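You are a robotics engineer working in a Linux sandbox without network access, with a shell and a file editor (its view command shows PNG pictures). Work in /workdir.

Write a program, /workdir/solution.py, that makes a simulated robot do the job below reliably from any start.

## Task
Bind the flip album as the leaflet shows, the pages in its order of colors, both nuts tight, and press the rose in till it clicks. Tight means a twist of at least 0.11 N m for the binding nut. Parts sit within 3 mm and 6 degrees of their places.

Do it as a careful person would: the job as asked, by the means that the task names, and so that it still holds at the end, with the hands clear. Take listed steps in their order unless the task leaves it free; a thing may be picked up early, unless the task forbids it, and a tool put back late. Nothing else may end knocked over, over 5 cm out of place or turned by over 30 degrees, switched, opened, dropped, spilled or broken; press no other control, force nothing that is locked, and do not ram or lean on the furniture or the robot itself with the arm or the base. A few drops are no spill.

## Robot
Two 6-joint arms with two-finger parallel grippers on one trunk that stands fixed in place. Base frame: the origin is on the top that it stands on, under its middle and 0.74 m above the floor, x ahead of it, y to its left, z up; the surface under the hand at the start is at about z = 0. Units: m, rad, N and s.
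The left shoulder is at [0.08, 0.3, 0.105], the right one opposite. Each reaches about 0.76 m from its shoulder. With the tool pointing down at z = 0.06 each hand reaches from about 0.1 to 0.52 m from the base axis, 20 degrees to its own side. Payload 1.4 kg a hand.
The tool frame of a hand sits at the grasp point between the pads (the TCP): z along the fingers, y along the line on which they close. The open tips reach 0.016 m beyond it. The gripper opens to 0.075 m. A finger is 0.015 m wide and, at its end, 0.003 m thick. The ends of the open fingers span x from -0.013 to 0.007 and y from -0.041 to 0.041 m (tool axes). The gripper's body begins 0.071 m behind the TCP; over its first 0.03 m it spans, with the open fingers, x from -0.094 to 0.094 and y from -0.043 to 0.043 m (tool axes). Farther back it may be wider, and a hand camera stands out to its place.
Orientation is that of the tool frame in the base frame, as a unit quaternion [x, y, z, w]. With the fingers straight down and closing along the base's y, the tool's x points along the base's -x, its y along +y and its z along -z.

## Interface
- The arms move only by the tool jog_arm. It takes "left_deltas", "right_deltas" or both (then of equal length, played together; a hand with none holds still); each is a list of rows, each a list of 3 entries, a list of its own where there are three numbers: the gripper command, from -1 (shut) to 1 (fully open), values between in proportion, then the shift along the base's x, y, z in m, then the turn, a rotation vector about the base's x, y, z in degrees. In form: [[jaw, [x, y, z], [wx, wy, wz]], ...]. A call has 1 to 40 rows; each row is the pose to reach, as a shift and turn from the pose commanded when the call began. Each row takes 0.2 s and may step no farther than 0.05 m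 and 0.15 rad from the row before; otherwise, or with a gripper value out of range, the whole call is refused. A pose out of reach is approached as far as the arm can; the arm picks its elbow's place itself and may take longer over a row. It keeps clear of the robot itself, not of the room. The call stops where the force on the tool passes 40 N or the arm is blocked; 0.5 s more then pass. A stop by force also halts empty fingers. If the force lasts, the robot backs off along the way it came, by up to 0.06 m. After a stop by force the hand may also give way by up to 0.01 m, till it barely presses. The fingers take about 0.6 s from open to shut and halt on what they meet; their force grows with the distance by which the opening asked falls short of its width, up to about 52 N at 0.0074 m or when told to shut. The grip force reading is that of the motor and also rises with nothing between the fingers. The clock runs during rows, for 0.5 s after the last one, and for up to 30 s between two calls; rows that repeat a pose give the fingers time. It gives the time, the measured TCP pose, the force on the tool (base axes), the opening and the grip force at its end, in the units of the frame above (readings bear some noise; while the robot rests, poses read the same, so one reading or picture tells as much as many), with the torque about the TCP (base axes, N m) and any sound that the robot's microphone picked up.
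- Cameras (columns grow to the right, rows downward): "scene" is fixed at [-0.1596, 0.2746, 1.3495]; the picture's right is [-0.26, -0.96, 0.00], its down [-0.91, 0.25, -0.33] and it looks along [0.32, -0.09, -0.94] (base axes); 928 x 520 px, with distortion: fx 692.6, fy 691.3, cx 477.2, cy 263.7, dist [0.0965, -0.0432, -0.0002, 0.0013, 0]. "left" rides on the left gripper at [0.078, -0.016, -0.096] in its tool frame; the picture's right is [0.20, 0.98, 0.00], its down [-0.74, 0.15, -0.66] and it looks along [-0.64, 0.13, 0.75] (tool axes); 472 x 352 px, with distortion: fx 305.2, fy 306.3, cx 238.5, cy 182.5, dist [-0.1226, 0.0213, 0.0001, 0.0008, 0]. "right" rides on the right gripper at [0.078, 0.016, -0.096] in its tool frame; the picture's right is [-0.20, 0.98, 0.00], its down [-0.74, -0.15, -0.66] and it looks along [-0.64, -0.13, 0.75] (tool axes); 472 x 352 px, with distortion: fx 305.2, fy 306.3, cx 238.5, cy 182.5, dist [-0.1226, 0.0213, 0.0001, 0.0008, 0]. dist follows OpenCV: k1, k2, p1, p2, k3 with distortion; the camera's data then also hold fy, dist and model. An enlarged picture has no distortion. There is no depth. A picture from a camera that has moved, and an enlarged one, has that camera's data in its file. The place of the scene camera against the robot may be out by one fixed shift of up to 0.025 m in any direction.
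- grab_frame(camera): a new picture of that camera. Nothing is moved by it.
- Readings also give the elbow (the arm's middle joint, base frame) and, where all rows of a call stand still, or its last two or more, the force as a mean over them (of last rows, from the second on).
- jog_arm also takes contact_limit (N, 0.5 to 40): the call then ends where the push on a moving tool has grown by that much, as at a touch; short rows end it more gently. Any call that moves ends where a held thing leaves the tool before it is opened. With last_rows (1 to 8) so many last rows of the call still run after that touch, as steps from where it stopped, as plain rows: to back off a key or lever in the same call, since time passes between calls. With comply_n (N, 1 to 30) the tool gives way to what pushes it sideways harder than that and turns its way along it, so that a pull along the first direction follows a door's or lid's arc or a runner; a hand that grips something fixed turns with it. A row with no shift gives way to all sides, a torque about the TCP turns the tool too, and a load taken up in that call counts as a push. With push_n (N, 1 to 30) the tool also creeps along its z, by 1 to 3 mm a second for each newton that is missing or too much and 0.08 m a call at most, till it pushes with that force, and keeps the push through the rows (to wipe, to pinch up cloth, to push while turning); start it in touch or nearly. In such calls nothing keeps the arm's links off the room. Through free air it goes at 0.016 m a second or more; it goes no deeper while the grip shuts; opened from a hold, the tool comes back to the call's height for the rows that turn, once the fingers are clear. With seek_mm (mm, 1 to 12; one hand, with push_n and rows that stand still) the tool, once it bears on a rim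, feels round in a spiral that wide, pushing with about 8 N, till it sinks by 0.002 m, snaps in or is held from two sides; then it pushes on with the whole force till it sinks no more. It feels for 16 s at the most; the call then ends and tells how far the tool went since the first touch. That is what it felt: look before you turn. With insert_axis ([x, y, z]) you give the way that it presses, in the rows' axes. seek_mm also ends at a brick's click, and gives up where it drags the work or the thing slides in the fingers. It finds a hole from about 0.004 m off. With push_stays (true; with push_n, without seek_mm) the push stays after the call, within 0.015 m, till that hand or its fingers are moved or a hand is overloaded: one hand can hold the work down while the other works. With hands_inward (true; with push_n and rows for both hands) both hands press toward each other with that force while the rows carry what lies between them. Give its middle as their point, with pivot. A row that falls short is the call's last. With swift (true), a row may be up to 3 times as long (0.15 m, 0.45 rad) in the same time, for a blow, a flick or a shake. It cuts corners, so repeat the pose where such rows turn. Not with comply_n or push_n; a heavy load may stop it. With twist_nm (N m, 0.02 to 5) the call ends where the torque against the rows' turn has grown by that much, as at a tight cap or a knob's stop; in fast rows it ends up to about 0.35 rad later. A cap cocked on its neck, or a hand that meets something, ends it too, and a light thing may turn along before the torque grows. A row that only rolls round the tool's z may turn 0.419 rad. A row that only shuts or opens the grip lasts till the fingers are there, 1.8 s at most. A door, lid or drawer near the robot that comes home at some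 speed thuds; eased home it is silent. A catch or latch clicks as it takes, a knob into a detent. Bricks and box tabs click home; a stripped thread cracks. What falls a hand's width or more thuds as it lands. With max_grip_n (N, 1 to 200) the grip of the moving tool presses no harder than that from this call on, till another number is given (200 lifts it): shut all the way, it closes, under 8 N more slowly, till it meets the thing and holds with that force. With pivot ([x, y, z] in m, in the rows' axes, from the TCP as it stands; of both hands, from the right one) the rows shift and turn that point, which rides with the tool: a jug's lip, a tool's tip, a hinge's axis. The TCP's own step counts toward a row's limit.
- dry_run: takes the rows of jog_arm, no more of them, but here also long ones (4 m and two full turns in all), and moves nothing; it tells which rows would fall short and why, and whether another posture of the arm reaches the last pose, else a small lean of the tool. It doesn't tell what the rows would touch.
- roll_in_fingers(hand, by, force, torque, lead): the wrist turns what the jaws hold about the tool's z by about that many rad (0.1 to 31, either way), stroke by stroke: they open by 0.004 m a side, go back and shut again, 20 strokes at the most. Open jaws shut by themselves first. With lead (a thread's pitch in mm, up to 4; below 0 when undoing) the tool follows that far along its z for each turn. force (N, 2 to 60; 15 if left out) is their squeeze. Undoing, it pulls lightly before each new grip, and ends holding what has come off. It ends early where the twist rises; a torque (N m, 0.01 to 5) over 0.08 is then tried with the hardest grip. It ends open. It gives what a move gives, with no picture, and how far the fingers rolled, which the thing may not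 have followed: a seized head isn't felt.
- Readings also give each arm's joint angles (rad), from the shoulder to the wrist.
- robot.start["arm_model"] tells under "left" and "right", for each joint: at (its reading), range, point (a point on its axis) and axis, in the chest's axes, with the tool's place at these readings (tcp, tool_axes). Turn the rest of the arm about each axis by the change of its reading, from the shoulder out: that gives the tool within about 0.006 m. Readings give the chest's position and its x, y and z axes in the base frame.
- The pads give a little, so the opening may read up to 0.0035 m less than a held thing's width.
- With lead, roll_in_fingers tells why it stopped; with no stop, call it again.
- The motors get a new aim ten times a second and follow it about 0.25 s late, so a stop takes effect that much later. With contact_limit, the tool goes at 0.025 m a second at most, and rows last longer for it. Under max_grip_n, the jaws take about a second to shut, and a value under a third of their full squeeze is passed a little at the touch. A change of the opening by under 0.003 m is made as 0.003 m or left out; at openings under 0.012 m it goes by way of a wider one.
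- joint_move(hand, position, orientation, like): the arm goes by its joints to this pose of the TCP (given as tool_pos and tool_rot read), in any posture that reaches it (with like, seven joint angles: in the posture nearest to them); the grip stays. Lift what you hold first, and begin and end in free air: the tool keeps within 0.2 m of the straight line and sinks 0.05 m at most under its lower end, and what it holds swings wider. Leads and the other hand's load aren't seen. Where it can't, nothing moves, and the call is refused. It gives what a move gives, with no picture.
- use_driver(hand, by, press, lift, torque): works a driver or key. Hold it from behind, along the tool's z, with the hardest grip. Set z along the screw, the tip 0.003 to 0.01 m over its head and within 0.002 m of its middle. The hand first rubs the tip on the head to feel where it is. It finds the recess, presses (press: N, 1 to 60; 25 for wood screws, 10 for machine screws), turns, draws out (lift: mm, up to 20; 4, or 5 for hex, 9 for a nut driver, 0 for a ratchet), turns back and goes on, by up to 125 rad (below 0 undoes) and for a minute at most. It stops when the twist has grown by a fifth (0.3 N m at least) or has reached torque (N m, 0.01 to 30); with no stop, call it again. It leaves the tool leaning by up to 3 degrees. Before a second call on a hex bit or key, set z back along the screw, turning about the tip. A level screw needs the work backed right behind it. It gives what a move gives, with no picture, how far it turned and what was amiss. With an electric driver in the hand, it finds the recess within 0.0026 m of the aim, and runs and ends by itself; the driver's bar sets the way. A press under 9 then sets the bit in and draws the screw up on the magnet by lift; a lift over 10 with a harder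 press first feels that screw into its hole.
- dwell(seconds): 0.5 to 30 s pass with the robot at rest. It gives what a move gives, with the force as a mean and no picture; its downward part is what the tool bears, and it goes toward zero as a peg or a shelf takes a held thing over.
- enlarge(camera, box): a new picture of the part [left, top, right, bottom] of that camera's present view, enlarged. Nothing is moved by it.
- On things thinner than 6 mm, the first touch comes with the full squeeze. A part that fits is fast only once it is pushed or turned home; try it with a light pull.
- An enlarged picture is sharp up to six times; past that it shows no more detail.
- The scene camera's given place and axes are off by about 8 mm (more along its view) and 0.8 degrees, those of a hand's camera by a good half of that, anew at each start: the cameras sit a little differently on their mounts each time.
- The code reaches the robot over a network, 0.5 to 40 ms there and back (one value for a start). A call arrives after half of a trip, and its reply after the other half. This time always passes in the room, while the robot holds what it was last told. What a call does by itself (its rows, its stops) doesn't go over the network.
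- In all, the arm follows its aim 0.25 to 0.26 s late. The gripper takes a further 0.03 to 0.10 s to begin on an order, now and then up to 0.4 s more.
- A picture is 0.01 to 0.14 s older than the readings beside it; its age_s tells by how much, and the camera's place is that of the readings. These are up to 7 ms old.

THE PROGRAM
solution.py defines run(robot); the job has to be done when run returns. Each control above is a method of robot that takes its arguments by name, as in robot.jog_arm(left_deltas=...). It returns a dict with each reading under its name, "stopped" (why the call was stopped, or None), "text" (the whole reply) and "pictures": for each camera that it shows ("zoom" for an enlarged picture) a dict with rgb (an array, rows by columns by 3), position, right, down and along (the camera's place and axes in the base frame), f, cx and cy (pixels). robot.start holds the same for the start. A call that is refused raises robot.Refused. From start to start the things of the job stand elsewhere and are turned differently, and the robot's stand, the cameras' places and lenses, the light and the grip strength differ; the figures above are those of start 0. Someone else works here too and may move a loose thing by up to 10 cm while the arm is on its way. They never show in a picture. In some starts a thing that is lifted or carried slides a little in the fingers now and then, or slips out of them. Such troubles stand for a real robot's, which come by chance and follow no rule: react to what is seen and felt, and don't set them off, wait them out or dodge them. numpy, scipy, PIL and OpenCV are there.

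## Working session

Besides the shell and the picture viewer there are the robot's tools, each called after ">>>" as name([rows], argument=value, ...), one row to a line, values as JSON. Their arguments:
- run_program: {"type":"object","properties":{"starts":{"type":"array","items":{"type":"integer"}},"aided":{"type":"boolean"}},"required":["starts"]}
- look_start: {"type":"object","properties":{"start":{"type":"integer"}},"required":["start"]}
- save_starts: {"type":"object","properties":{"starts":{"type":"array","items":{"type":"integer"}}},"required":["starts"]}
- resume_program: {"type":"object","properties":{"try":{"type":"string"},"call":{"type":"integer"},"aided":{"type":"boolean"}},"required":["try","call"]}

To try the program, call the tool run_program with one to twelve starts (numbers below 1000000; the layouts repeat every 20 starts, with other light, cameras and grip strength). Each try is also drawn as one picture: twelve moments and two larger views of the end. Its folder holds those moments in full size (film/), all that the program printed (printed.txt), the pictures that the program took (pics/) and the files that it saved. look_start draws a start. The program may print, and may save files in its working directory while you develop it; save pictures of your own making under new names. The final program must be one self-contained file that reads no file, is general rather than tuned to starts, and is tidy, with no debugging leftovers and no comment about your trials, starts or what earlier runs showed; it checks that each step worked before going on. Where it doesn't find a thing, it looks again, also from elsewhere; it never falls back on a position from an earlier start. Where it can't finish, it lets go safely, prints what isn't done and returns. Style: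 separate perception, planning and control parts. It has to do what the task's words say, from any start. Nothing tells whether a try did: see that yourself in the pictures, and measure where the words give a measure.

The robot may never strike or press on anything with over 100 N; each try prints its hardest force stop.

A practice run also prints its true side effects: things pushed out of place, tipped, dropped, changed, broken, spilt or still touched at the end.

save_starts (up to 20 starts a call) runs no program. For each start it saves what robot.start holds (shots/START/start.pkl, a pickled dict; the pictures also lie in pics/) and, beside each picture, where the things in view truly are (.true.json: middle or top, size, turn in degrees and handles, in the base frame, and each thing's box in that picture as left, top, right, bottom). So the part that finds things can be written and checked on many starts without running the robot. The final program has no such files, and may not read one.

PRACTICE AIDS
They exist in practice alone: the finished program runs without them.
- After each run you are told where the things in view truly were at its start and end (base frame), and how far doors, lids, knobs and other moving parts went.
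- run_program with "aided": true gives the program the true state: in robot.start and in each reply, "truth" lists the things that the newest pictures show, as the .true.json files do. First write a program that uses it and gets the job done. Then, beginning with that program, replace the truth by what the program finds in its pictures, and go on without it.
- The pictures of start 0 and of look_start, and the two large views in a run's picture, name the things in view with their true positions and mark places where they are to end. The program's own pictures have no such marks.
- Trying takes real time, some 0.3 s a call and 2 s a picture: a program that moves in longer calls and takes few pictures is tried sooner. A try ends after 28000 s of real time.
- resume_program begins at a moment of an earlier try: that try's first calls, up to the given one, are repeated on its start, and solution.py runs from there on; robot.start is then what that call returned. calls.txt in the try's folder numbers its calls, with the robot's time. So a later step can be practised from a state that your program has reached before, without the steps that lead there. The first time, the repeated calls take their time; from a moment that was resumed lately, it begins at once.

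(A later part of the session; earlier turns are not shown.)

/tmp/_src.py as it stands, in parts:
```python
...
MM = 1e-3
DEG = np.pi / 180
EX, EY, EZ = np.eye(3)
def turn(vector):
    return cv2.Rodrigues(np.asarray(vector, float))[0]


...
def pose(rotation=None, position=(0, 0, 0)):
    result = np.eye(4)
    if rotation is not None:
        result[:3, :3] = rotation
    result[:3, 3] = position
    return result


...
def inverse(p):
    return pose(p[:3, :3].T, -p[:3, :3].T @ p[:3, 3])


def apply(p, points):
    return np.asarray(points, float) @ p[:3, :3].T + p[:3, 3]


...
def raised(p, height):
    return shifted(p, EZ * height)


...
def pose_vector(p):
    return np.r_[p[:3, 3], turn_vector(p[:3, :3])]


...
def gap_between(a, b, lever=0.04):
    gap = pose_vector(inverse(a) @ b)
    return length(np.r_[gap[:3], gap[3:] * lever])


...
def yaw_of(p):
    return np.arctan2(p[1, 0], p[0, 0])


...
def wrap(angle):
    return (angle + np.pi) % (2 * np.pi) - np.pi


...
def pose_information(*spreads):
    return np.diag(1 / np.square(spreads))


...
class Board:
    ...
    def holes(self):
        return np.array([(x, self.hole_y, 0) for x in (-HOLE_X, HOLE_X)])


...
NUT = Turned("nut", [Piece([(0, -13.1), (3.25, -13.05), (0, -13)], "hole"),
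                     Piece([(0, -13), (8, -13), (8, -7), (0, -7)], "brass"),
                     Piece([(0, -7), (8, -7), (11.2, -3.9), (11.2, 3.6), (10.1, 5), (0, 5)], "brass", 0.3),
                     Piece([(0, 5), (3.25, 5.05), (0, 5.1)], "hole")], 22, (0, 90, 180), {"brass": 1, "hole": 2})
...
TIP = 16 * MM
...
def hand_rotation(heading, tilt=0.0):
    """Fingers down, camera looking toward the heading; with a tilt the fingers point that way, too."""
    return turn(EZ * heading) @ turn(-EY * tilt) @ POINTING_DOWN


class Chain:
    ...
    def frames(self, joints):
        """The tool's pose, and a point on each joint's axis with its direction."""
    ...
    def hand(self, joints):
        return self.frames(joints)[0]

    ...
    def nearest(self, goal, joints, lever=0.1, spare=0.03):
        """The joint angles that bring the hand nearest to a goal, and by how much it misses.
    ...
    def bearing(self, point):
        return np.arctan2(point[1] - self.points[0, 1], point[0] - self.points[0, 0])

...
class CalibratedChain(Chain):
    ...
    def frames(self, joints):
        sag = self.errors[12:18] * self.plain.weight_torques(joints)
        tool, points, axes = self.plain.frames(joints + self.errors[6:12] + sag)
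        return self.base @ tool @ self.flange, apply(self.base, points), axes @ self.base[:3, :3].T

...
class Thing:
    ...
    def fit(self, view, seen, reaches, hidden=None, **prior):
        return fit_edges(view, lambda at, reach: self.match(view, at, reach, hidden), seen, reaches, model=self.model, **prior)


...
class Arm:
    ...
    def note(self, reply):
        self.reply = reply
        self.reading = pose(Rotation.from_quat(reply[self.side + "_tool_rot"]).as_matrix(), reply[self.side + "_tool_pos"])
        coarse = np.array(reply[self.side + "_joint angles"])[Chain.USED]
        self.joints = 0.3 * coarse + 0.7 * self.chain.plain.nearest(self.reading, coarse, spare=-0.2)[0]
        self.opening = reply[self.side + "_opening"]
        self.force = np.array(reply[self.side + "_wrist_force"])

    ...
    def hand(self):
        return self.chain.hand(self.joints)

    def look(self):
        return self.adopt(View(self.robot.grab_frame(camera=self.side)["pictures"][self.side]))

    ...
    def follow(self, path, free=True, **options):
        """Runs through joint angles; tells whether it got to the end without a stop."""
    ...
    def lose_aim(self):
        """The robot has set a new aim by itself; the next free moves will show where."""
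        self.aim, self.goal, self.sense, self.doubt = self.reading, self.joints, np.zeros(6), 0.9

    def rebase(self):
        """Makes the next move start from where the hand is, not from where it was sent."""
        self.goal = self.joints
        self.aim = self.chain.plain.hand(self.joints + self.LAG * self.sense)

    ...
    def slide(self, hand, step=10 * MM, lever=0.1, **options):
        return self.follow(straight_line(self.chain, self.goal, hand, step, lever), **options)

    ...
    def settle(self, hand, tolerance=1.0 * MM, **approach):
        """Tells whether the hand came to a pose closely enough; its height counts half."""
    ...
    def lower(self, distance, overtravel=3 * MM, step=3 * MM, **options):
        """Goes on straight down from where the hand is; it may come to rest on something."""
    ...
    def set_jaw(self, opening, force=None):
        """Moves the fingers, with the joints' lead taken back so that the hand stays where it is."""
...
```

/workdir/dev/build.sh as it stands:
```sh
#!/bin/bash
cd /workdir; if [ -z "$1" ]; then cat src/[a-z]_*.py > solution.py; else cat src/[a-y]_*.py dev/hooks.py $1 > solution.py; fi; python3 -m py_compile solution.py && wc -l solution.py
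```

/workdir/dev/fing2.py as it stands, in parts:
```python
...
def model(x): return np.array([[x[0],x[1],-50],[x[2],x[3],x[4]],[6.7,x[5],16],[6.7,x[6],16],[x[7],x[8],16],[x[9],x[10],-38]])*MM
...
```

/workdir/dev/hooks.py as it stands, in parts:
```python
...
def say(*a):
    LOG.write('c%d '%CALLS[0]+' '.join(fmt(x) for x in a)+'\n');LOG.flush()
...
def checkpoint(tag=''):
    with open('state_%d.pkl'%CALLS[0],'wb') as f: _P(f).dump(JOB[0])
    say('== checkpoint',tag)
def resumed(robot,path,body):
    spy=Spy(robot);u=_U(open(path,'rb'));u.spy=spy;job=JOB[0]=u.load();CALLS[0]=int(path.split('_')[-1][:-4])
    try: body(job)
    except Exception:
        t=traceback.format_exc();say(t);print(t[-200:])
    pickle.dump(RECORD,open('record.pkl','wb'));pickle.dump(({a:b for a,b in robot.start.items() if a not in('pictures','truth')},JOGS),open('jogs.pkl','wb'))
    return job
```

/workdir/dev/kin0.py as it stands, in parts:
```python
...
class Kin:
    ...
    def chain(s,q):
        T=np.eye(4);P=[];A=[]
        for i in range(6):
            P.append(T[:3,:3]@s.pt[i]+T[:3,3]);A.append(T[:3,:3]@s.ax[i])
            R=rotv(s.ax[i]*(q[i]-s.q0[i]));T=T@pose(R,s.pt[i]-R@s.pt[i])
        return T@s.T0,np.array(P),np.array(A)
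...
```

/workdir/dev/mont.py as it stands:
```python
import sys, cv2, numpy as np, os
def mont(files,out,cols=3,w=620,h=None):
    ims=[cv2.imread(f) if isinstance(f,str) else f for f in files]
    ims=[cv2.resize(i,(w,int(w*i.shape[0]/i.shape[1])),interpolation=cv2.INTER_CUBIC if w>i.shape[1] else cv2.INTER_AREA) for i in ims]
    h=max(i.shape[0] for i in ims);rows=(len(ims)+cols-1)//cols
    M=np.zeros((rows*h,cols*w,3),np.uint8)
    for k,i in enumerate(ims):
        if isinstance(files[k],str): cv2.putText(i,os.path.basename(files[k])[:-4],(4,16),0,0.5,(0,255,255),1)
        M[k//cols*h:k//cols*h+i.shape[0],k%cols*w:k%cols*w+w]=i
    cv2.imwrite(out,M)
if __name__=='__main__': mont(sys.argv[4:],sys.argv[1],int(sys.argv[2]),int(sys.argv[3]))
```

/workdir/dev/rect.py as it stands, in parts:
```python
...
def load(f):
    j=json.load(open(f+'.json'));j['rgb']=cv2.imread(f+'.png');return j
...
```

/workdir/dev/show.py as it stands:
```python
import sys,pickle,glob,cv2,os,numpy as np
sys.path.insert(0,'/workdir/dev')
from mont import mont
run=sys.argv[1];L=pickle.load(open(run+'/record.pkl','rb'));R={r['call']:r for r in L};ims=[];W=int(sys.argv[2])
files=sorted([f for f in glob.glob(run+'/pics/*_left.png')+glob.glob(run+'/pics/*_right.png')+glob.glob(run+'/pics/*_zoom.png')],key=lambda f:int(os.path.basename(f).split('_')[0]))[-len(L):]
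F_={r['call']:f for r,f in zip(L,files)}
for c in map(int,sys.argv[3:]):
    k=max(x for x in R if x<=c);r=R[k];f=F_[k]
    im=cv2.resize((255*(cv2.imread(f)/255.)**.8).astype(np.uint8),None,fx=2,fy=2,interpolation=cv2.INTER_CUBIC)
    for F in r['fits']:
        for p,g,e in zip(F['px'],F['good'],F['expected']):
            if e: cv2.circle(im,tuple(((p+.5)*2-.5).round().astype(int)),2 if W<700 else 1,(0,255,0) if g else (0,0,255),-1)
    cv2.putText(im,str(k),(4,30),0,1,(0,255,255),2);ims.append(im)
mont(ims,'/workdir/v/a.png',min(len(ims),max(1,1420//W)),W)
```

```bash
cd /workdir && cat > dev/n3.py <<'E'
def truth(r,names=('binding nut','back cover')):
    return [(t['name'][:4],t['centre'],t['yaw'],t['tilt'],t['foot_top_z'][0]) for t in r.truth if t['name'] in names and t['centre'][1]>0]
def rolled(arm,hand,point,angle,drop=0,step=0.13):
    n=int(abs(angle)/step)+1;path=[arm.goal]
    for i in range(1,n+1):
        R=turn(-EZ*angle*i/n)
        path.append(arm.chain.nearest(pose(R@hand[:3,:3],point+R@(hand[:3,3]-point)-EZ*drop*i/n),path[-1],spare=0.015)[0])
    return path[1:]
def body(job):
    st=job.stacker;h=st.handler;arm=st.arm;album=st.album;nut=st.nut;rb=arm.robot
    hole=album.model.holes()[0];album.fittings.append((NUT,pose(None,hole+EZ*(45*MM-NUT.foot))))
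    tq=lambda:arm.reply['left_wrist_torque']
    def start():
        p=apply(album.place,hole+EZ*(45*MM-NUT.foot))
        return p,pose(hand_rotation(arm.chain.bearing(p)+2.05),p+EZ*(TIP-5*MM))
    arm.set_jaw(.038)
    for i in range(11):
        p,H=start()
        ang=arm.joints[5]-1.8
        arm.follow(rolled(arm,raised(arm.hand,H[2,3]-arm.hand[2,3]+2*MM),p,ang*1.08))
        v=arm.look();f=album.fit(v,inverse(v.camera)@album.place,(10,7,5,3,2),information=pose_information(3*MM,3*MM,1*MM,.2*DEG,.2*DEG,5*DEG))
        say('album',f.share,f.count,pose_vector(inverse(album.place)@f.world),truth(rb));album.place=f.world
        p,H=start();say('  off',pose_vector(inverse(H)@arm.hand),arm.joints[5])
        if gap_between(H,arm.hand,0.0)>1.3*MM: arm.settle(H,1*MM,stages=1,run_up=5*MM);say('  off',pose_vector(inverse(H)@arm.hand))
        checkpoint('stroke %d'%i)
        arm.set_jaw(0,25);arm.rebase();H=arm.hand
        ok=arm.follow(rolled(arm,H,p,4.0),free=False,twist_nm=0.15,push_n=6)
        say('rolled',ok,apply(arm.hand@inverse(H),p)-p,arm.force,tq(),arm.joints[5]);arm.look();say('    ',truth(rb))
        if not ok: say(arm.reply['text'][-300:]);break
        arm.lose_aim()
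        arm.set_jaw(0.038)
    checkpoint('end')
def run(robot): resumed(robot,'/workdir/runs/028_start12/state_781.pkl',body)
E
dev/build.sh dev/n3.py
```

```text
2158 solution.py
```

>>> resume_program(try="028_start12", call=781, aided=true)

```text
start 12: the program ran to its end; ended at 1022 s after 54 calls; force stops 0; side effects: album board is still touched; picture: runs/029_start12/film.png
truly, at the start (base frame, m): back cover middle [0.278, 0.164, 0.033], turned -72.0 degrees; spacer strip middle [0.443, 0.248, 0.017], turned -1.0 degrees; album page middle [0.342, -0.025, 0.019], turned -91.0 degrees; spacer strip middle [0.442, 0.205, 0.017], turned -1.0 degrees; album page middle [0.264, 0.347, 0.019], turned -91.0 degrees; spacer strip middle [0.441, 0.162, 0.017], turned -1.0 degrees; album page middle [0.428, -0.027, 0.019], turned -91.0 degrees; spacer strip middle [0.44, 0.119, 0.017], turned -1.0 degrees; album page middle [0.436, 0.343, 0.019], turned -91.0 degrees; spacer strip middle [0.439, 0.076, 0.017], turned -1.0 degrees; album page middle [0.256, -0.023, 0.017], turned -91.0 degrees; front cover middle [0.35, 0.349, 0.017], turned -91.0 degrees; binding nut middle [0.313, -0.169, 0.015], turned -33.0 degrees; binding nut middle [0.207, -0.183, 0.015], turned -75.0 degrees; paper rose middle [0.336, 0.432, 0.016], turned -133.0 degrees; page rest middle [0.35, 0.349, 0.011], turned -91.0 degrees
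truly, at the end (base frame, m): back cover middle [0.257, 0.212, 0.033], turned 92.0 degrees; spacer strip middle [0.237, 0.212, 0.012], turned 91.0 degrees; album page middle [0.257, 0.216, 0.017], turned 91.0 degrees; spacer strip middle [0.237, 0.211, 0.019], turned 91.0 degrees; album page middle [0.257, 0.216, 0.024], turned 92.0 degrees; spacer strip middle [0.238, 0.211, 0.026], turned 92.0 degrees; album page middle [0.257, 0.216, 0.031], turned 92.0 degrees; spacer strip middle [0.238, 0.211, 0.033], turned 92.0 degrees; album page middle [0.257, 0.216, 0.038], turned 92.0 degrees; spacer strip middle [0.238, 0.211, 0.04], turned 92.0 degrees; album page middle [0.257, 0.216, 0.043], turned 92.0 degrees; front cover middle [0.256, 0.212, 0.047], turned 92.0 degrees; binding nut middle [0.239, 0.166, 0.061], turned 87.0 degrees; binding nut middle [0.207, -0.183, 0.015], turned -75.0 degrees; project board middle [0.481, 0.161, 0.003], turned -91.0 degrees; spacer rest middle [0.48, 0.208, 0.011], turned -71.0 degrees
```

```bash
cd /workdir && cut -c1-260 runs/029_start12/log.txt | grep -v '== check'
```

```text
c784 album 0.9841 129 (1.1 0.3 -0.1 | 0.1 0.0 -0.1) [('back', [0.278, 0.167, 0.033], -123.0, 0, 0.006), ('bind', [0.319, 0.194, 0.063], 49.0, 0, 0.054)]
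c784   off (-1.1 -1.3 -0.8 | 0.2 0.1 4.1) 1.813
c790   off (-0.4 -0.9 -1.9 | 0.3 0.3 -0.3)
c792 rolled True [0.0037 -0.0016 -0.0028] [1.1 -3.1 9] [-0.06, 0.1, 0.09] -1.764
c793      [('back', [0.278, 0.166, 0.033], -124.0, 0, 0.006), ('bind', [0.32, 0.192, 0.062], -180.0, 0, 0.053)]
c796 album 0.02311 4 (0.0 0.9 -0.1 | -0.0 -0.0 -2.3) [('back', [0.333, 0.141, 0.033], -53.0, 0, 0.006), ('bind', [0.322, 0.189, 0.062], -82.0, 0, 0.053)]
c796   off (-6.5 4.3 9.3 | 1.4 0.2 8.2) 1.729
c802   off (0.1 -1.1 -2.4 | 0.2 0.3 -0.1)
c804 rolled True [0.0025 -0.0053 -0.0038] [-0.4 -3.6 9.6] [0.0, 0.04, 0.1] -1.782
c805      [('back', [0.333, 0.14, 0.033], -52.0, 0, 0.006), ('bind', [0.321, 0.188, 0.061], 58.0, 0, 0.052)]
c808 album 0.03762 6 (0.0 0.5 0.1 | -0.0 0.0 0.1) [('back', [0.333, 0.14, 0.033], -52.0, 0, 0.006), ('bind', [0.321, 0.188, 0.062], 58.0, 0, 0.053)]
c808   off (-8.0 3.5 11.2 | 1.0 0.4 7.0) 1.742
c810   off (0.0 -0.8 0.4 | 0.3 0.2 -0.2)
c812 rolled True [0.0001 -0.0086 -0.0027] [-0.1 -4.3 9] [0.08, 0.21, 0.08] -1.782
c813      [('back', [0.334, 0.138, 0.033], -52.0, 0, 0.006), ('bind', [0.322, 0.186, 0.061], -177.0, 0, 0.052)]
c816 album 0.01449 2 (0.0 -0.4 0.0 | 0.0 0.0 1.6) [('back', [0.377, 0.182, 0.033], -4.0, 0, 0.006), ('bind', [0.334, 0.205, 0.061], -131.0, 0, 0.052)]
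c816   off (-5.1 -6.1 7.5 | 2.6 2.4 7.0) 1.723
c822   off (0.3 -1.6 -0.9 | 0.1 0.2 0.0)
c824 rolled True [0.0116 0.0168 -0.0036] [4 1.4 9.9] [-0.07, 0.26, 0.02] -1.777
c825      [('back', [0.365, 0.186, 0.033], 5.0, 0, 0.006), ('bind', [0.319, 0.202, 0.061], 6.0, 0, 0.051)]
c828 album 0.08857 10 (2.1 -1.9 -0.3 | 0.0 -0.0 -0.5) [('back', [0.275, 0.205, 0.033], 101.0, 0, 0.006), ('bind', [0.263, 0.157, 0.061], 95.0, 0, 0.052)]
c828   off (23.9 17.1 8.6 | -1.5 -2.0 8.7) 1.863
c832   off (0.2 -0.1 -1.3 | -0.0 0.0 0.0)
c834 !! jog_arm stopped in row 31 (left hand): the torque grew by the amount asked; the commanded pose is now the measured one {'stopped in row 31 (left hand)': 'the torque grew by the amount asked; the commanded pose is now the measured one'}
c834 rolled False [0.0144 -0.0142 -0.0524] [-1.4 1.3 0.5] [-0.01, 0.05, -0.04] -1.751
c835      [('back', [0.257, 0.212, 0.033], 92.0, 0, 0.006), ('bind', [0.239, 0.166, 0.061], 87.0, 0, 0.052)]
c835 899, -0.2988, 0.3449]
left joints allow a turn about the tool's z of: [0.175, -4.014]
chest position: [-0.0001, -0.0, 0.1048]
chest axes: [[1.0, 0.0, 0.0], [0.0, 1.0, 0.0], [0.0, 0.0, 1.0]]
stopped in row 31 (left hand): the torque grew by the amount asked; the commanded pose is now the measured one
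```

```bash
cd /workdir && cat > dev/n3.py <<'E'
def truth(r,names=('binding nut','back cover')):
    return [(t['name'][:4],t['centre'],t['yaw'],t['tilt'],t['foot_top_z'][0]) for t in r.truth if t['name'] in names and t['centre'][1]>0]
def rolled(arm,hand,point,angle,drop=0,step=0.13):
    n=int(abs(angle)/step)+1;path=[arm.goal]
    for i in range(0,n+1):
        R=turn(-EZ*angle*i/n)
        path.append(arm.chain.nearest(pose(R@hand[:3,:3],point+R@(hand[:3,3]-point)-EZ*drop*i/n),path[-1],spare=0.015)[0])
    return path[1:]
def body(job):
    st=job.stacker;h=st.handler;arm=st.arm;album=st.album;nut=st.nut;rb=arm.robot
    hole=album.model.holes()[0];album.fittings.append((NUT,pose(None,hole+EZ*(45*MM-NUT.foot))))
    tq=lambda:arm.reply['left_wrist_torque']
    def start():
        p=apply(album.place,hole+EZ*(45*MM-NUT.foot))
        return p,pose(hand_rotation(arm.chain.bearing(p)+2.05),p+EZ*(TIP-5*MM))
    arm.set_jaw(.038)
    for i in range(11):
        p,H=start()
        arm.slide(raised(arm.hand,H[2,3]-arm.hand[2,3]+18*MM),step=5*MM)
        ang=arm.joints[5]-1.8
        arm.follow(rolled(arm,raised(arm.hand,H[2,3]-arm.hand[2,3]+18*MM),p,ang*1.1))
        v=arm.look();f=album.fit(v,inverse(v.camera)@album.place,(10,7,5,3,2),information=pose_information(3*MM,3*MM,1*MM,.2*DEG,.2*DEG,5*DEG))
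        say('album',f.share,f.count,pose_vector(inverse(album.place)@f.world),truth(rb));album.place=f.world
        if f.share<.6: break
        p,H=start()
        arm.settle(raised(H,11*MM),1.5*MM,stages=1,run_up=5*MM);arm.lower(arm.hand[2,3]-H[2,3],overtravel=1.5*MM);say('  off',pose_vector(inverse(H)@arm.hand))
        checkpoint('stroke %d'%i)
        arm.set_jaw(0,25);arm.rebase();H=arm.hand
        p=apply(H,apply(inverse(H),p)*(1,0,1))
        ok=arm.follow(rolled(arm,raised(H,-8*MM),p,4.1),free=False,twist_nm=0.15)
        say('rolled',ok,apply(arm.hand@inverse(H),p)-p,arm.force,tq(),arm.joints[5]);arm.look();say('    ',truth(rb))
        if not ok: break
        arm.set_jaw(0.038)
    checkpoint('end')
def run(robot): resumed(robot,'/workdir/runs/028_start12/state_781.pkl',body)
E
dev/build.sh dev/n3.py
```

```text
2160 solution.py
```

>>> resume_program(try="028_start12", call=781, aided=true)

```text
start 12: the program ran to its end; ended at 1153 s after 120 calls; force stops 0; side effects: none; picture: runs/030_start12/film.png
truly, at the start (base frame, m): back cover middle [0.278, 0.164, 0.033], turned -72.0 degrees; spacer strip middle [0.443, 0.248, 0.017], turned -1.0 degrees; album page middle [0.342, -0.025, 0.019], turned -91.0 degrees; spacer strip middle [0.442, 0.205, 0.017], turned -1.0 degrees; album page middle [0.264, 0.347, 0.019], turned -91.0 degrees; spacer strip middle [0.441, 0.162, 0.017], turned -1.0 degrees; album page middle [0.428, -0.027, 0.019], turned -91.0 degrees; spacer strip middle [0.44, 0.119, 0.017], turned -1.0 degrees; album page middle [0.436, 0.343, 0.019], turned -91.0 degrees; spacer strip middle [0.439, 0.076, 0.017], turned -1.0 degrees; album page middle [0.256, -0.023, 0.017], turned -91.0 degrees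; front cover middle [0.35, 0.349, 0.017], turned -91.0 degrees; binding nut middle [0.313, -0.169, 0.015], turned -33.0 degrees; binding nut middle [0.207, -0.183, 0.015], turned -75.0 degrees; paper rose middle [0.336, 0.432, 0.016], turned -133.0 degrees; page rest middle [0.35, 0.349, 0.011], turned -91.0 degrees
truly, at the end (base frame, m): back cover middle [0.361, 0.234, 0.033], turned 83.0 degrees; spacer strip middle [0.341, 0.237, 0.012], turned 82.0 degrees; album page middle [0.361, 0.238, 0.018], turned 83.0 degrees; spacer strip middle [0.341, 0.237, 0.019], turned 82.0 degrees; album page middle [0.361, 0.239, 0.024], turned 82.0 degrees; spacer strip middle [0.341, 0.237, 0.026], turned 83.0 degrees; album page middle [0.361, 0.238, 0.031], turned 83.0 degrees; spacer strip middle [0.341, 0.236, 0.033], turned 83.0 degrees; album page middle [0.361, 0.238, 0.038], turned 83.0 degrees; spacer strip middle [0.341, 0.236, 0.04], turned 83.0 degrees; album page middle [0.361, 0.238, 0.043], turned 83.0 degrees; front cover middle [0.361, 0.234, 0.047], turned 83.0 degrees; binding nut middle [0.336, 0.192, 0.058], turned -124.0 degrees; binding nut middle [0.207, -0.183, 0.015], turned -75.0 degrees; paper rose middle [0.371, 0.486, 0.016], turned 56.0 degrees; spacer rest middle [0.441, 0.171, 0.011], turned -91.0 degrees
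```

```bash
cd /workdir && cut -c1-200 runs/030_start12/log.txt | grep -v '== check'
```

```text
c785 album 0.9651 137 (0.5 0.5 0.0 | 0.1 0.0 -0.1) [('back', [0.278, 0.167, 0.033], -123.0, 0, 0.006), ('bind', [0.319, 0.194, 0.063], 49.0, 0, 0.054)]
c789   off (-1.1 0.5 0.6 | -0.1 0.1 -0.3)
c791 rolled True [0.0009 -0.0006 -0.0014] [0.2 -2 4.7] [-0.03, 0.01, 0.11] -1.875
c792      [('back', [0.277, 0.166, 0.033], -123.0, 0, 0.006), ('bind', [0.319, 0.193, 0.062], 175.0, 0, 0.053)]
c796 album 0.9884 140 (1.4 -0.2 0.0 | 0.1 0.0 -0.3) [('back', [0.277, 0.166, 0.033], -123.0, 0, 0.006), ('bind', [0.319, 0.193, 0.062], 175.0, 0, 0.053)]
c800   off (0.5 -0.8 0.5 | 0.5 0.2 -0.2)
c802 rolled True [0.002 0.0008 -0.0015] [1.5 -2.4 5.2] [-0.08, 0.0, 0.05] -1.886
c803      [('back', [0.276, 0.166, 0.033], -123.0, 1, 0.006), ('bind', [0.318, 0.192, 0.062], -61.0, 1, 0.052)]
c807 album 0.9846 140 (-0.0 0.0 -0.3 | 0.1 0.0 -0.1) [('back', [0.276, 0.166, 0.033], -123.0, 0, 0.006), ('bind', [0.318, 0.193, 0.062], -61.0, 0, 0.053)]
c811   off (-0.4 0.5 0.0 | -0.1 -0.2 -0.3)
c813 rolled True [0.0018 0.0006 -0.0014] [1.7 -2 4.8] [-0.11, 0.07, 0.09] -1.887
c814      [('back', [0.276, 0.166, 0.033], -123.0, 1, 0.006), ('bind', [0.318, 0.192, 0.061], 64.0, 1, 0.052)]
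c818 album 0.9702 140 (0.4 -0.3 0.3 | 0.0 0.0 -0.2) [('back', [0.276, 0.166, 0.033], -123.0, 0, 0.006), ('bind', [0.318, 0.192, 0.061], 64.0, 0, 0.052)]
c824   off (-0.1 0.4 0.8 | 0.1 0.1 -0.2)
c826 rolled True [0.002 0.001 -0.0017] [-0.2 -3.8 5.9] [-0.01, -0.05, 0.08] -1.885
c827      [('back', [0.276, 0.166, 0.033], -124.0, 0, 0.006), ('bind', [0.318, 0.192, 0.06], -170.0, 0, 0.051)]
c831 album 0.9808 142 (0.2 0.4 0.1 | 0.0 -0.0 -0.3) [('back', [0.276, 0.166, 0.033], -124.0, 0, 0.006), ('bind', [0.317, 0.192, 0.06], -170.0, 0, 0.051)]
c836   off (0.3 -0.5 0.0 | 0.0 0.2 0.1)
c838 rolled True [0.0018 0.0006 -0.0016] [2.5 -3.6 5.7] [-0.04, 0.11, 0.02] -1.894
c839      [('back', [0.277, 0.166, 0.033], -124.0, 0, 0.006), ('bind', [0.319, 0.192, 0.06], -42.0, 0, 0.051)]
c843 album 0.9908 142 (-0.8 0.5 0.0 | 0.0 -0.0 -0.4) [('back', [0.277, 0.166, 0.033], -124.0, 0, 0.006), ('bind', [0.318, 0.192, 0.06], -43.0, 0, 0.051)]
c847   off (-0.1 -0.1 -0.1 | 0.3 0.2 -0.1)
c849 rolled True [0.0016 0.0008 -0.0014] [0.1 -0.7 4.8] [-0.08, 0.0, 0.09] -1.882
c850      [('back', [0.277, 0.166, 0.033], -124.0, 0, 0.006), ('bind', [0.319, 0.192, 0.059], 84.0, 0, 0.05)]
c854 album 0.9757 139 (0.1 0.2 0.2 | 0.0 0.0 -0.2) [('back', [0.277, 0.166, 0.033], -124.0, 0, 0.006), ('bind', [0.319, 0.192, 0.059], 84.0, 0, 0.05)]
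c858   off (-0.8 -0.3 -0.9 | 0.0 -0.1 -0.4)
c860 rolled True [0.002 0.0011 -0.0017] [-0.1 -2.1 4.9] [-0.05, -0.03, 0.09] -1.88
c861      [('back', [0.277, 0.166, 0.033], -125.0, 0, 0.006), ('bind', [0.319, 0.191, 0.059], -153.0, 0, 0.05)]
c865 album 0.9849 140 (-0.2 0.3 -0.1 | 0.0 0.0 -0.3) [('back', [0.277, 0.166, 0.033], -125.0, 0, 0.006), ('bind', [0.319, 0.192, 0.059], -153.0, 0, 0.05)]
c871   off (0.4 1.0 -0.1 | 0.1 0.1 0.1)
c873 rolled True [0.0013 0.0008 -0.0016] [-1.1 -1 2.5] [-0.08, -0.04, 0.05] -1.9
c874      [('back', [0.276, 0.166, 0.033], -125.0, 0, 0.006), ('bind', [0.318, 0.191, 0.058], -30.0, 0, 0.049)]
c878 album 0.9806 139 (1.0 -1.2 -0.0 | 0.0 0.0 -0.1) [('back', [0.276, 0.166, 0.033], -125.0, 0, 0.006), ('bind', [0.318, 0.191, 0.058], -30.0, 0, 0.049)]
c882   off (0.0 1.1 1.5 | 0.1 0.1 0.2)
c884 rolled True [0.0015 0.0007 -0.0018] [1.9 -2.2 4.9] [-0.08, 0.12, 0.1] -1.897
c885      [('back', [0.275, 0.166, 0.033], -125.0, 0, 0.006), ('bind', [0.318, 0.191, 0.058], 94.0, 0, 0.049)]
c889 album 0.9814 141 (0.0 -0.5 -0.2 | -0.0 0.0 -0.2) [('back', [0.275, 0.166, 0.033], -125.0, 0, 0.006), ('bind', [0.317, 0.191, 0.058], 94.0, 0, 0.049)]
c894   off (-0.1 -1.5 0.0 | 0.2 0.1 -0.1)
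c896 rolled True [0.0143 0.0001 -0.0019] [1.1 -0.3 0.8] [-0.06, -0.03, 0.12] -1.892
c897      [('back', [0.36, 0.235, 0.033], 83.0, 2, 0.006), ('bind', [0.334, 0.193, 0.058], -123.0, 2, 0.049)]
c901 album 0 0 (0.0 0.0 0.0 | 0.0 -0.0 0.0) [('back', [0.361, 0.234, 0.033], 83.0, 0, 0.006), ('bind', [0.336, 0.192, 0.058], -124.0, 0, 0.049)]
```

```bash
cd /workdir && cat > dev/n4.py <<'E'
def truth(r,names=('binding nut','back cover')):
    return [(t['name'][:4],t['centre'],t['yaw'],t['tilt'],t['foot_top_z'][0]) for t in r.truth if t['name'] in names and t['centre'][1]>0]
def rolled(arm,hand,point,angle,drop=0,step=0.13):
    n=int(abs(angle)/step)+1;path=[arm.goal]
    for i in range(0,n+1):
        R=turn(-EZ*angle*i/n)
        path.append(arm.chain.nearest(pose(R@hand[:3,:3],point+R@(hand[:3,3]-point)-EZ*drop*i/n),path[-1],spare=0.015)[0])
    return path[1:]
def body(job):
    st=job.stacker;h=st.handler;arm=st.arm;album=st.album;nut=st.nut;rb=arm.robot
    hole=album.model.holes()[0]
    p=apply(album.place,hole+EZ*(45*MM-NUT.foot))
    arm.set_jaw(0,45);arm.rebase();H=arm.hand;p=apply(H,apply(inverse(H),p)*(1,0,1))
    def report(tag):
        r=rb.dwell(seconds=1.0);arm.note(r);w=np.r_[r['left_wrist_force'],r['left_wrist_torque']]
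        T,pp,a=arm.chain.plain.frames(arm.joints);tau=np.c_[np.cross(a,T[:3,3]-pp),a]@w
        dq=arm.chain.plain.nearest(arm.aim,arm.joints,spare=-.2)[0]-arm.joints
        arm.look();say(tag,pose_vector(inverse(H)@arm.hand),w[:3],w[3:],'tau',' '.join('%.2f'%x for x in tau),'dq',' '.join('%.0f'%x for x in dq*1e3),truth(rb))
    report('0')
    for d in (10,20,30,20,10,0):
        arm.follow(rolled(arm,raised(H,-d*MM),p,0)*2,free=False);report(d)
def run(robot): resumed(robot,'/workdir/runs/030_start12/state_894.pkl',body)
E
dev/build.sh dev/n4.py
```

```text
2147 solution.py
```

>>> resume_program(try="030_start12", call=894, aided=true)

```text
start 12: the program ran to its end; ended at 1153 s after 21 calls; force stops 0; side effects: album nut1 is still touched; picture: runs/031_start12/film.png
truly, at the start (base frame, m): back cover middle [0.278, 0.164, 0.033], turned -72.0 degrees; spacer strip middle [0.443, 0.248, 0.017], turned -1.0 degrees; album page middle [0.342, -0.025, 0.019], turned -91.0 degrees; spacer strip middle [0.442, 0.205, 0.017], turned -1.0 degrees; album page middle [0.264, 0.347, 0.019], turned -91.0 degrees; spacer strip middle [0.441, 0.162, 0.017], turned -1.0 degrees; album page middle [0.428, -0.027, 0.019], turned -91.0 degrees; spacer strip middle [0.44, 0.119, 0.017], turned -1.0 degrees; album page middle [0.436, 0.343, 0.019], turned -91.0 degrees; spacer strip middle [0.439, 0.076, 0.017], turned -1.0 degrees; album page middle [0.256, -0.023, 0.017], turned -91.0 degrees; front cover middle [0.35, 0.349, 0.017], turned -91.0 degrees; binding nut middle [0.313, -0.169, 0.015], turned -33.0 degrees; binding nut middle [0.207, -0.183, 0.015], turned -75.0 degrees; paper rose middle [0.336, 0.432, 0.016], turned -133.0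 degrees; page rest middle [0.35, 0.349, 0.011], turned -91.0 degrees
truly, at the end (base frame, m): back cover middle [0.279, 0.172, 0.036], turned -126.0 degrees; spacer strip middle [0.296, 0.161, 0.015], turned -126.0 degrees; album page middle [0.277, 0.169, 0.021], turned -126.0 degrees; spacer strip middle [0.296, 0.161, 0.022], turned -126.0 degrees; album page middle [0.277, 0.168, 0.028], turned -126.0 degrees; spacer strip middle [0.296, 0.161, 0.029], turned -125.0 degrees; album page middle [0.277, 0.168, 0.035], turned -126.0 degrees; spacer strip middle [0.296, 0.16, 0.036], turned -126.0 degrees; album page middle [0.277, 0.168, 0.042], turned -126.0 degrees; spacer strip middle [0.296, 0.16, 0.043], turned -126.0 degrees; album page middle [0.277, 0.168, 0.047], turned -126.0 degrees; front cover middle [0.279, 0.171, 0.05], turned -126.0 degrees; binding nut middle [0.321, 0.196, 0.063], turned 95.0 degrees; binding nut middle [0.207, -0.183, 0.015], turned -75.0 degrees; paper rose middle [0.371, 0.486, 0.016], turned 56.0 degrees; spacer rest middle [0.441, 0.171, 0.011], turned -91.0 degrees
```

```bash
cd /workdir && cut -c1-300 runs/031_start12/log.txt | grep -v '== check'
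```

```text
c897 0 (0.1 -0.0 -0.0 | -0.0 0.0 0.1) [-1.3 -0.1 -0.3] [-0.04 0 0.05] tau 0.12 0.10 0.43 0.29 -0.09 -0.01 dq -0 -0 0 -0 0 1 [('back', [0.276, 0.166, 0.033], -125.0, 0, 0.006), ('bind', [0.318, 0.191, 0.058], 94.0, 0, 0.049)]
c900 10 (0.6 0.1 1.1 | 0.1 0.1 0.2) [0.9 0.7 9.9] [0.19 0.31 0] tau -0.28 -2.23 -2.55 -0.08 -0.22 0.07 dq -1 18 40 -42 1 1 [('back', [0.276, 0.166, 0.033], -125.0, 0, 0.006), ('bind', [0.318, 0.191, 0.058], 94.0, 0, 0.049)]
c903 20 (1.5 0.1 1.9 | 0.5 0.9 0.1) [-0.8 2.5 17] [0.23 0.42 -0.02] tau -0.54 -3.89 -3.80 0.30 -0.37 0.00 dq 3 38 56 -66 13 4 [('back', [0.276, 0.165, 0.032], -126.0, 0, 0.006), ('bind', [0.319, 0.19, 0.058], 94.0, 0, 0.049)]
c906 30 (2.5 -0.6 3.7 | 1.1 1.9 -0.0) [-1.7 3.3 21.8] [0.24 0.46 -0.03] tau -0.63 -5.07 -4.83 0.37 -0.57 -0.02 dq 9 58 67 -83 27 8 [('back', [0.277, 0.164, 0.032], -126.0, 0, 0.006), ('bind', [0.319, 0.189, 0.058], 95.0, 0, 0.049)]
c909 20 (2.8 -0.8 2.5 | 1.1 2.0 -0.0) [-5.1 1.9 5.9] [0.04 0.21 -0.01] tau 0.10 -1.16 0.16 1.30 -0.23 -0.20 dq 9 27 19 -31 28 8 [('back', [0.277, 0.164, 0.033], -126.0, 0, 0.006), ('bind', [0.32, 0.189, 0.058], 95.0, 0, 0.049)]
c912 10 (2.8 -0.7 1.7 | 0.6 1.7 0.1) [-4.5 1.6 0.2] [-0.14 0.01 0.03] tau 0.07 0.06 1.31 1.09 -0.08 -0.15 dq 7 10 -2 -2 26 8 [('back', [0.277, 0.164, 0.033], -126.0, 0, 0.006), ('bind', [0.32, 0.189, 0.058], 95.0, 0, 0.049)]
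c915 0 (-2.6 -2.2 -3.6 | 0.8 -0.1 0.1) [-3.3 1.3 -4.8] [-0.06 -0.12 -0.02] tau 0.04 1.20 2.20 0.84 0.27 -0.17 dq 8 0 -6 4 -6 9 [('back', [0.279, 0.172, 0.036], -126.0, 3, 0.006), ('bind', [0.321, 0.196, 0.063], 95.0, 3, 0.053)]
```

```bash
cd /workdir && python3 - <<'E'
s=open('dev/n4.py').read()
s=s[:s.index("    def report(tag):")]+'''    def report(tag):
        r=arm.reply;w=np.r_[r['left_wrist_force'],r['left_wrist_torque']]
        arm.look();say(tag,'%.1f'%(wrap(yaw_of(H)-yaw_of(arm.hand))/DEG),w[:3],w[3:],truth(rb),{k:v for k,v in r.items() if 'sound' in k or 'heard' in k})
    G=raised(H,-25*MM)
    arm.follow(rolled(arm,G,p,0)*2,free=False);report('push')
    arm.follow(rolled(arm,G,p,1.0),free=False);report('1.0')
    for i in range(1,16):
        arm.follow(rolled(arm,G,p,1+i*.2)[-2:]+rolled(arm,G,p,1+i*.2)[-1:]*4,free=False);report('%.0f'%((1+i*.2)/DEG))
def run(robot): resumed(robot,'/workdir/runs/030_start12/state_894.pkl',body)
'''
open('dev/n4.py','w').write(s)
E
dev/build.sh dev/n4.py
```

```text
2147 solution.py
```

>>> resume_program(try="030_start12", call=894, aided=true)

```text
start 12: the program ran to its end; ended at 1168 s after 35 calls; force stops 0; side effects: album nut1 is still touched; album front is still touched; picture: runs/032_start12/film.png
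truly, at the start (base frame, m): back cover middle [0.278, 0.164, 0.033], turned -72.0 degrees; spacer strip middle [0.443, 0.248, 0.017], turned -1.0 degrees; album page middle [0.342, -0.025, 0.019], turned -91.0 degrees; spacer strip middle [0.442, 0.205, 0.017], turned -1.0 degrees; album page middle [0.264, 0.347, 0.019], turned -91.0 degrees; spacer strip middle [0.441, 0.162, 0.017], turned -1.0 degrees; album page middle [0.428, -0.027, 0.019], turned -91.0 degrees; spacer strip middle [0.44, 0.119, 0.017], turned -1.0 degrees; album page middle [0.436, 0.343, 0.019], turned -91.0 degrees; spacer strip middle [0.439, 0.076, 0.017], turned -1.0 degrees; album page middle [0.256, -0.023, 0.017], turned -91.0 degrees; front cover middle [0.35, 0.349, 0.017], turned -91.0 degrees; binding nut middle [0.313, -0.169, 0.015], turned -33.0 degrees; binding nut middle [0.207, -0.183, 0.015], turned -75.0 degrees; paper rose middle [0.336, 0.432, 0.016], turned -133.0 degrees; page rest middle [0.35, 0.349, 0.011], turned -91.0 degrees
truly, at the end (base frame, m): back cover middle [0.285, 0.153, 0.04], turned -134.0 degrees; spacer strip middle [0.274, 0.163, 0.015], turned -134.0 degrees; album page middle [0.272, 0.161, 0.035], turned -134.0 degrees; spacer strip middle [0.279, 0.159, 0.017], turned -134.0 degrees; album page middle [0.276, 0.156, 0.037], turned -134.0 degrees; spacer strip middle [0.284, 0.154, 0.019], turned -134.0 degrees; album page middle [0.281, 0.151, 0.039], turned -134.0 degrees; spacer strip middle [0.289, 0.15, 0.021], turned -134.0 degrees; album page middle [0.286, 0.147, 0.041], turned -134.0 degrees; spacer strip middle [0.294, 0.145, 0.022], turned -134.0 degrees; album page middle [0.29, 0.144, 0.042], turned -134.0 degrees; front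 cover middle [0.295, 0.144, 0.043], turned -134.0 degrees; binding nut middle [0.337, 0.165, 0.027], turned 26.0 degrees; binding nut middle [0.207, -0.183, 0.015], turned -75.0 degrees; spacer rest middle [0.441, 0.171, 0.011], turned -91.0 degrees; project board middle [0.481, 0.161, 0.003], turned -91.0 degrees
```

```bash
cd /workdir && cut -c1-300 runs/032_start12/log.txt | grep -v '== check'
```

```text
c897 push 0.0 [-1.1 2.7 20.7] [0.24 0.43 -0.01] [('back', [0.276, 0.166, 0.032], -125.0, 0, 0.006), ('bind', [0.318, 0.191, 0.058], 94.0, 0, 0.049)] {}
c899 1.0 56.2 [-0.6 2.8 14.2] [0.27 0.41 0.2] [('back', [0.276, 0.165, 0.032], -126.0, 0, 0.006), ('bind', [0.319, 0.19, 0.058], 40.0, 0, 0.049)] {}
c901 69 67.9 [-2.8 1.2 10.9] [0.33 0.23 0.1] [('back', [0.276, 0.165, 0.032], -126.0, 0, 0.006), ('bind', [0.319, 0.19, 0.058], 39.0, 0, 0.049)] {}
c903 80 79.2 [-2 0.8 9.9] [0.26 0.25 0.12] [('back', [0.276, 0.165, 0.033], -126.0, 0, 0.006), ('bind', [0.319, 0.19, 0.058], 29.0, 0, 0.049)] {}
c905 92 90.6 [-2.1 1.3 10.4] [0.27 0.18 0.17] [('back', [0.276, 0.165, 0.032], -126.0, 0, 0.006), ('bind', [0.319, 0.19, 0.058], 19.0, 0, 0.049)] {}
c907 103 101.8 [-2.8 -0.4 10.7] [0.29 -0.01 0.17] [('back', [0.275, 0.166, 0.033], -127.0, 0, 0.006), ('bind', [0.318, 0.19, 0.058], 10.0, 0, 0.049)] {}
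c909 115 113.5 [-2.3 1.4 10.1] [0.17 -0.06 0.18] [('back', [0.273, 0.17, 0.033], -131.0, 0, 0.006), ('bind', [0.318, 0.19, 0.058], 0.0, 0, 0.048)] {}
c911 126 125.0 [0.6 0.7 11.2] [0.15 -0.02 0.22] [('back', [0.269, 0.181, 0.033], -141.0, 0, 0.006), ('bind', [0.316, 0.193, 0.058], -11.0, 0, 0.048)] {}
c913 138 136.3 [1.4 0.5 13.1] [0.04 -0.02 0.2] [('back', [0.267, 0.191, 0.033], -150.0, 0, 0.006), ('bind', [0.316, 0.196, 0.058], -22.0, 0, 0.048)] {}
c915 149 148.0 [1.4 -0.3 11.2] [0.03 0.04 0.2] [('back', [0.267, 0.192, 0.033], -151.0, 0, 0.006), ('bind', [0.316, 0.196, 0.058], -23.0, 0, 0.048)] {}
c917 160 159.7 [2.1 -0.3 11.1] [0.07 0.11 0.18] [('back', [0.267, 0.192, 0.033], -151.0, 0, 0.006), ('bind', [0.316, 0.196, 0.058], -24.0, 0, 0.048)] {}
c919 172 170.7 [0.1 -0.8 12.3] [-0.02 -0.02 0.18] [('back', [0.267, 0.195, 0.033], -154.0, 0, 0.006), ('bind', [0.316, 0.197, 0.058], -29.0, 0, 0.048)] {}
c921 183 -177.9 [0.3 0.1 11.5] [-0.05 0.03 0.2] [('back', [0.268, 0.205, 0.033], -163.0, 0, 0.006), ('bind', [0.317, 0.199, 0.058], -39.0, 0, 0.048)] {}
c922 !! jog_arm None {'left hand out of reach, approached as far as the arm can': "row 8 (row 8: the arm would meet the robot's body; short by 0.003 m and 0.035 rad)"}
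c923 195 -167.9 [4.3 0.7 5.6] [0.23 -0.2 -0.12] [('back', [0.24, 0.209, 0.035], -157.0, 5, 0.006), ('bind', [0.288, 0.211, 0.062], -33.0, 5, 0.051)] {}
c924 !! jog_arm stopped in row 5 (left hand): the held thing left the tool; the commanded pose is now the measured one {'stopped in row 5 (left hand)': 'the held thing left the tool; the commanded pose is now the measured one'}
c925 206 -167.2 [-0.1 0.2 0.4] [0.01 0.01 -0.02] [('back', [0.275, 0.154, 0.044], -132.0, 55, 0.006), ('bind', [0.329, 0.165, 0.042], 8.0, 55, 0.024)] {}
c926 !! jog_arm None {'left hand out of reach, approached as far as the arm can': 'row 4 (row 4: joint 3 at its end (1 is at the shoulder); short by 0.011 m and 0.087 rad)'}
c927 218 -163.6 [0.8 -1.5 3.9] [0.19 0.03 0.01] [('back', [0.25, 0.176, 0.033], -132.0, 0, 0.006), ('bind', [0.295, 0.196, 0.058], -8.0, 0, 0.049)] {}
c929 229 -131.6 [1.2 -5.7 8.6] [-0.09 0.34 0.25] [('back', [0.285, 0.153, 0.04], -134.0, 75, 0.006), ('bind', [0.337, 0.165, 0.027], 26.0, 75, 0.01)] {}
```

```bash
cd /workdir && python3 - <<'E'
import pickle,numpy as np
st,J=pickle.load(open('/workdir/runs/032_start12/jogs.pkl','rb'))
for c,n,k,r in J[:15]: print(c,n,len(k['left_deltas']),r['time'],r['left_opening'],r['left_grip_force'],r['left_joint angles'],[a for a in r if 'left' not in a and 'right' not in a and 'chest' not in a])
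E
python3 dev/show.py runs/032_start12 470 897 907 917; python3 dev/show.py runs/027_start12 470 772 781 784; cp v/a.png v/b.png;  python3 dev/show.py runs/032_start12 470 897 907 917; python3 -c "
import cv2,numpy as np
cv2.imwrite('/workdir/v/a.png',np.vstack([cv2.imread('/workdir/v/a.png'),cv2.imread('/workdir/v/b.png')]))"
```

```text
895 jog_arm 4 1134.9 0.0211 41.2 [0.236, -0.051, 0.0, 2.079, 1.066, 1.531, 1.892] ['stopped', 'time']
896 jog_arm 4 1136.2 0.0211 42.0 [0.236, -0.066, 0.0, 2.107, 1.033, 1.522, 1.89] ['stopped', 'time']
898 jog_arm 9 1138.6 0.0211 42.5 [0.251, 0.096, 0.0, 1.941, 1.045, 1.503, 0.925] ['stopped', 'time']
900 jog_arm 6 1140.3 0.0207 39.5 [0.271, 0.127, 0.0, 1.911, 1.049, 1.499, 0.74] ['stopped', 'time']
902 jog_arm 6 1142.1 0.0207 39.3 [0.295, 0.148, 0.0, 1.887, 1.054, 1.501, 0.565] ['stopped', 'time']
904 jog_arm 6 1143.9 0.0207 39.5 [0.321, 0.166, 0.0, 1.866, 1.059, 1.503, 0.396] ['stopped', 'time']
906 jog_arm 6 1145.6 0.0207 39.3 [0.351, 0.175, 0.0, 1.855, 1.061, 1.508, 0.229] ['stopped', 'time']
908 jog_arm 6 1147.4 0.0207 39.7 [0.382, 0.182, 0.0, 1.85, 1.066, 1.513, 0.056] ['stopped', 'time']
910 jog_arm 6 1149.2 0.0207 40.2 [0.407, 0.175, 0.0, 1.857, 1.072, 1.518, -0.12] ['stopped', 'time']
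912 jog_arm 6 1151.0 0.0207 39.9 [0.433, 0.171, 0.0, 1.864, 1.077, 1.531, -0.291] ['stopped', 'time']
914 jog_arm 6 1152.8 0.0207 40.9 [0.464, 0.164, 0.0, 1.878, 1.075, 1.534, -0.466] ['stopped', 'time']
916 jog_arm 6 1154.5 0.0203 38.5 [0.49, 0.148, 0.0, 1.901, 1.068, 1.539, -0.642] ['stopped', 'time']
918 jog_arm 6 1156.3 0.0207 38.1 [0.511, 0.126, 0.0, 1.927, 1.059, 1.538, -0.815] ['stopped', 'time']
920 jog_arm 6 1158.1 0.0207 38.8 [0.529, 0.099, 0.0, 1.958, 1.058, 1.548, -0.995] ['stopped', 'time']
922 jog_arm 17 1160.7 0.0199 36.0 [0.55, -1.316, 0.0, 2.99, 0.326, 1.569, -0.85] ['stopped', 'time']
```

View /workdir/v/a.png

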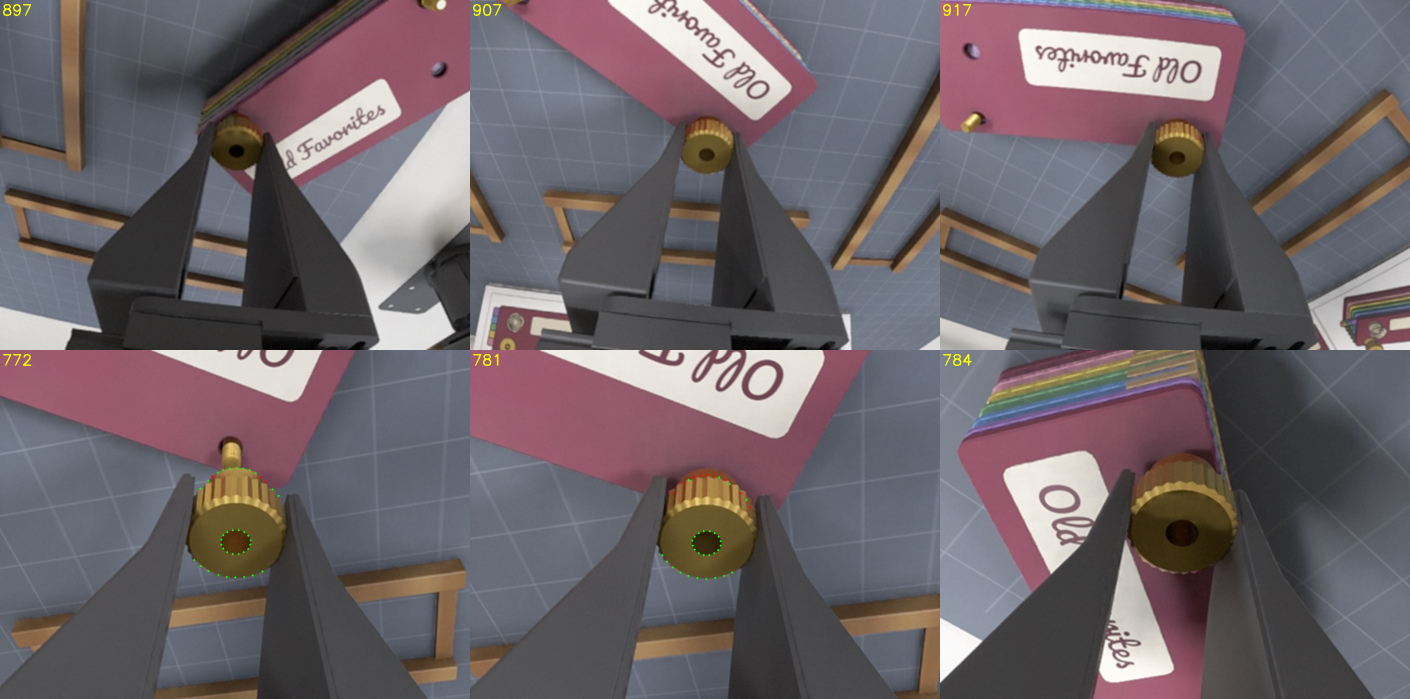

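```bash
cd /workdir && cat > dev/n4.py <<'E'
def truth(r,names=('binding nut','back cover')):
    T={t['name'][:4]:t for t in r.truth if t['name'] in names and t['centre'][1]>0}
    try: return 'album %s %d t%d nut %s %d rel %d'%(T['back']['centre'][:2],T['back']['yaw'],T['back']['tilt'],T['bind']['centre'],T['bind']['yaw'],(T['bind']['yaw']-T['back']['yaw'])%360)
    except KeyError: return str(T)
def rolled(arm,hand,point,angle,first=0,step=0.13):
    n=int(abs(angle-first)/step)+1;path=[arm.goal]
    for a in np.linspace(first,angle,n+1):
        R=turn(-EZ*a)
        path.append(arm.chain.nearest(pose(R@hand[:3,:3],point+R@(hand[:3,3]-point)),path[-1],spare=0.015)[0])
    return path[1:]
def body(job):
    st=job.stacker;h=st.handler;arm=st.arm;album=st.album;nut=st.nut;rb=arm.robot
    hole=album.model.holes()[0]
    p=apply(album.place,hole+EZ*(45*MM-NUT.foot))
    arm.set_jaw(0,200);arm.rebase();H=arm.hand;p=apply(H,apply(inverse(H),p)*(1,0,1))
    def report(tag):
        r=arm.reply;w=np.r_[r['left_wrist_force'],r['left_wrist_torque']]
        arm.look();say(tag,'%.1f'%(wrap(yaw_of(H)-yaw_of(arm.hand))/DEG),(apply(arm.hand@inverse(H),p)-p)*1e3,w[:3],w[3:],arm.opening,r['left_grip_force'],truth(rb))
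    arm.follow(rolled(arm,H,p,0)*8,free=False,push_n=22);report('push')
    arm.follow(rolled(arm,H,p,1.0),free=False,push_n=22);report('1.0')
    for i in range(1,13):
        P=rolled(arm,H,p,1+i*.2,.8+i*.2)[1:]
        if not arm.follow(P+P[-1:]*3,free=False,push_n=22): break
        report('%.0f'%((1+i*.2)/DEG))
def run(robot): resumed(robot,'/workdir/runs/030_start12/state_894.pkl',body)
E
dev/build.sh dev/n4.py
```

```text
2150 solution.py
```

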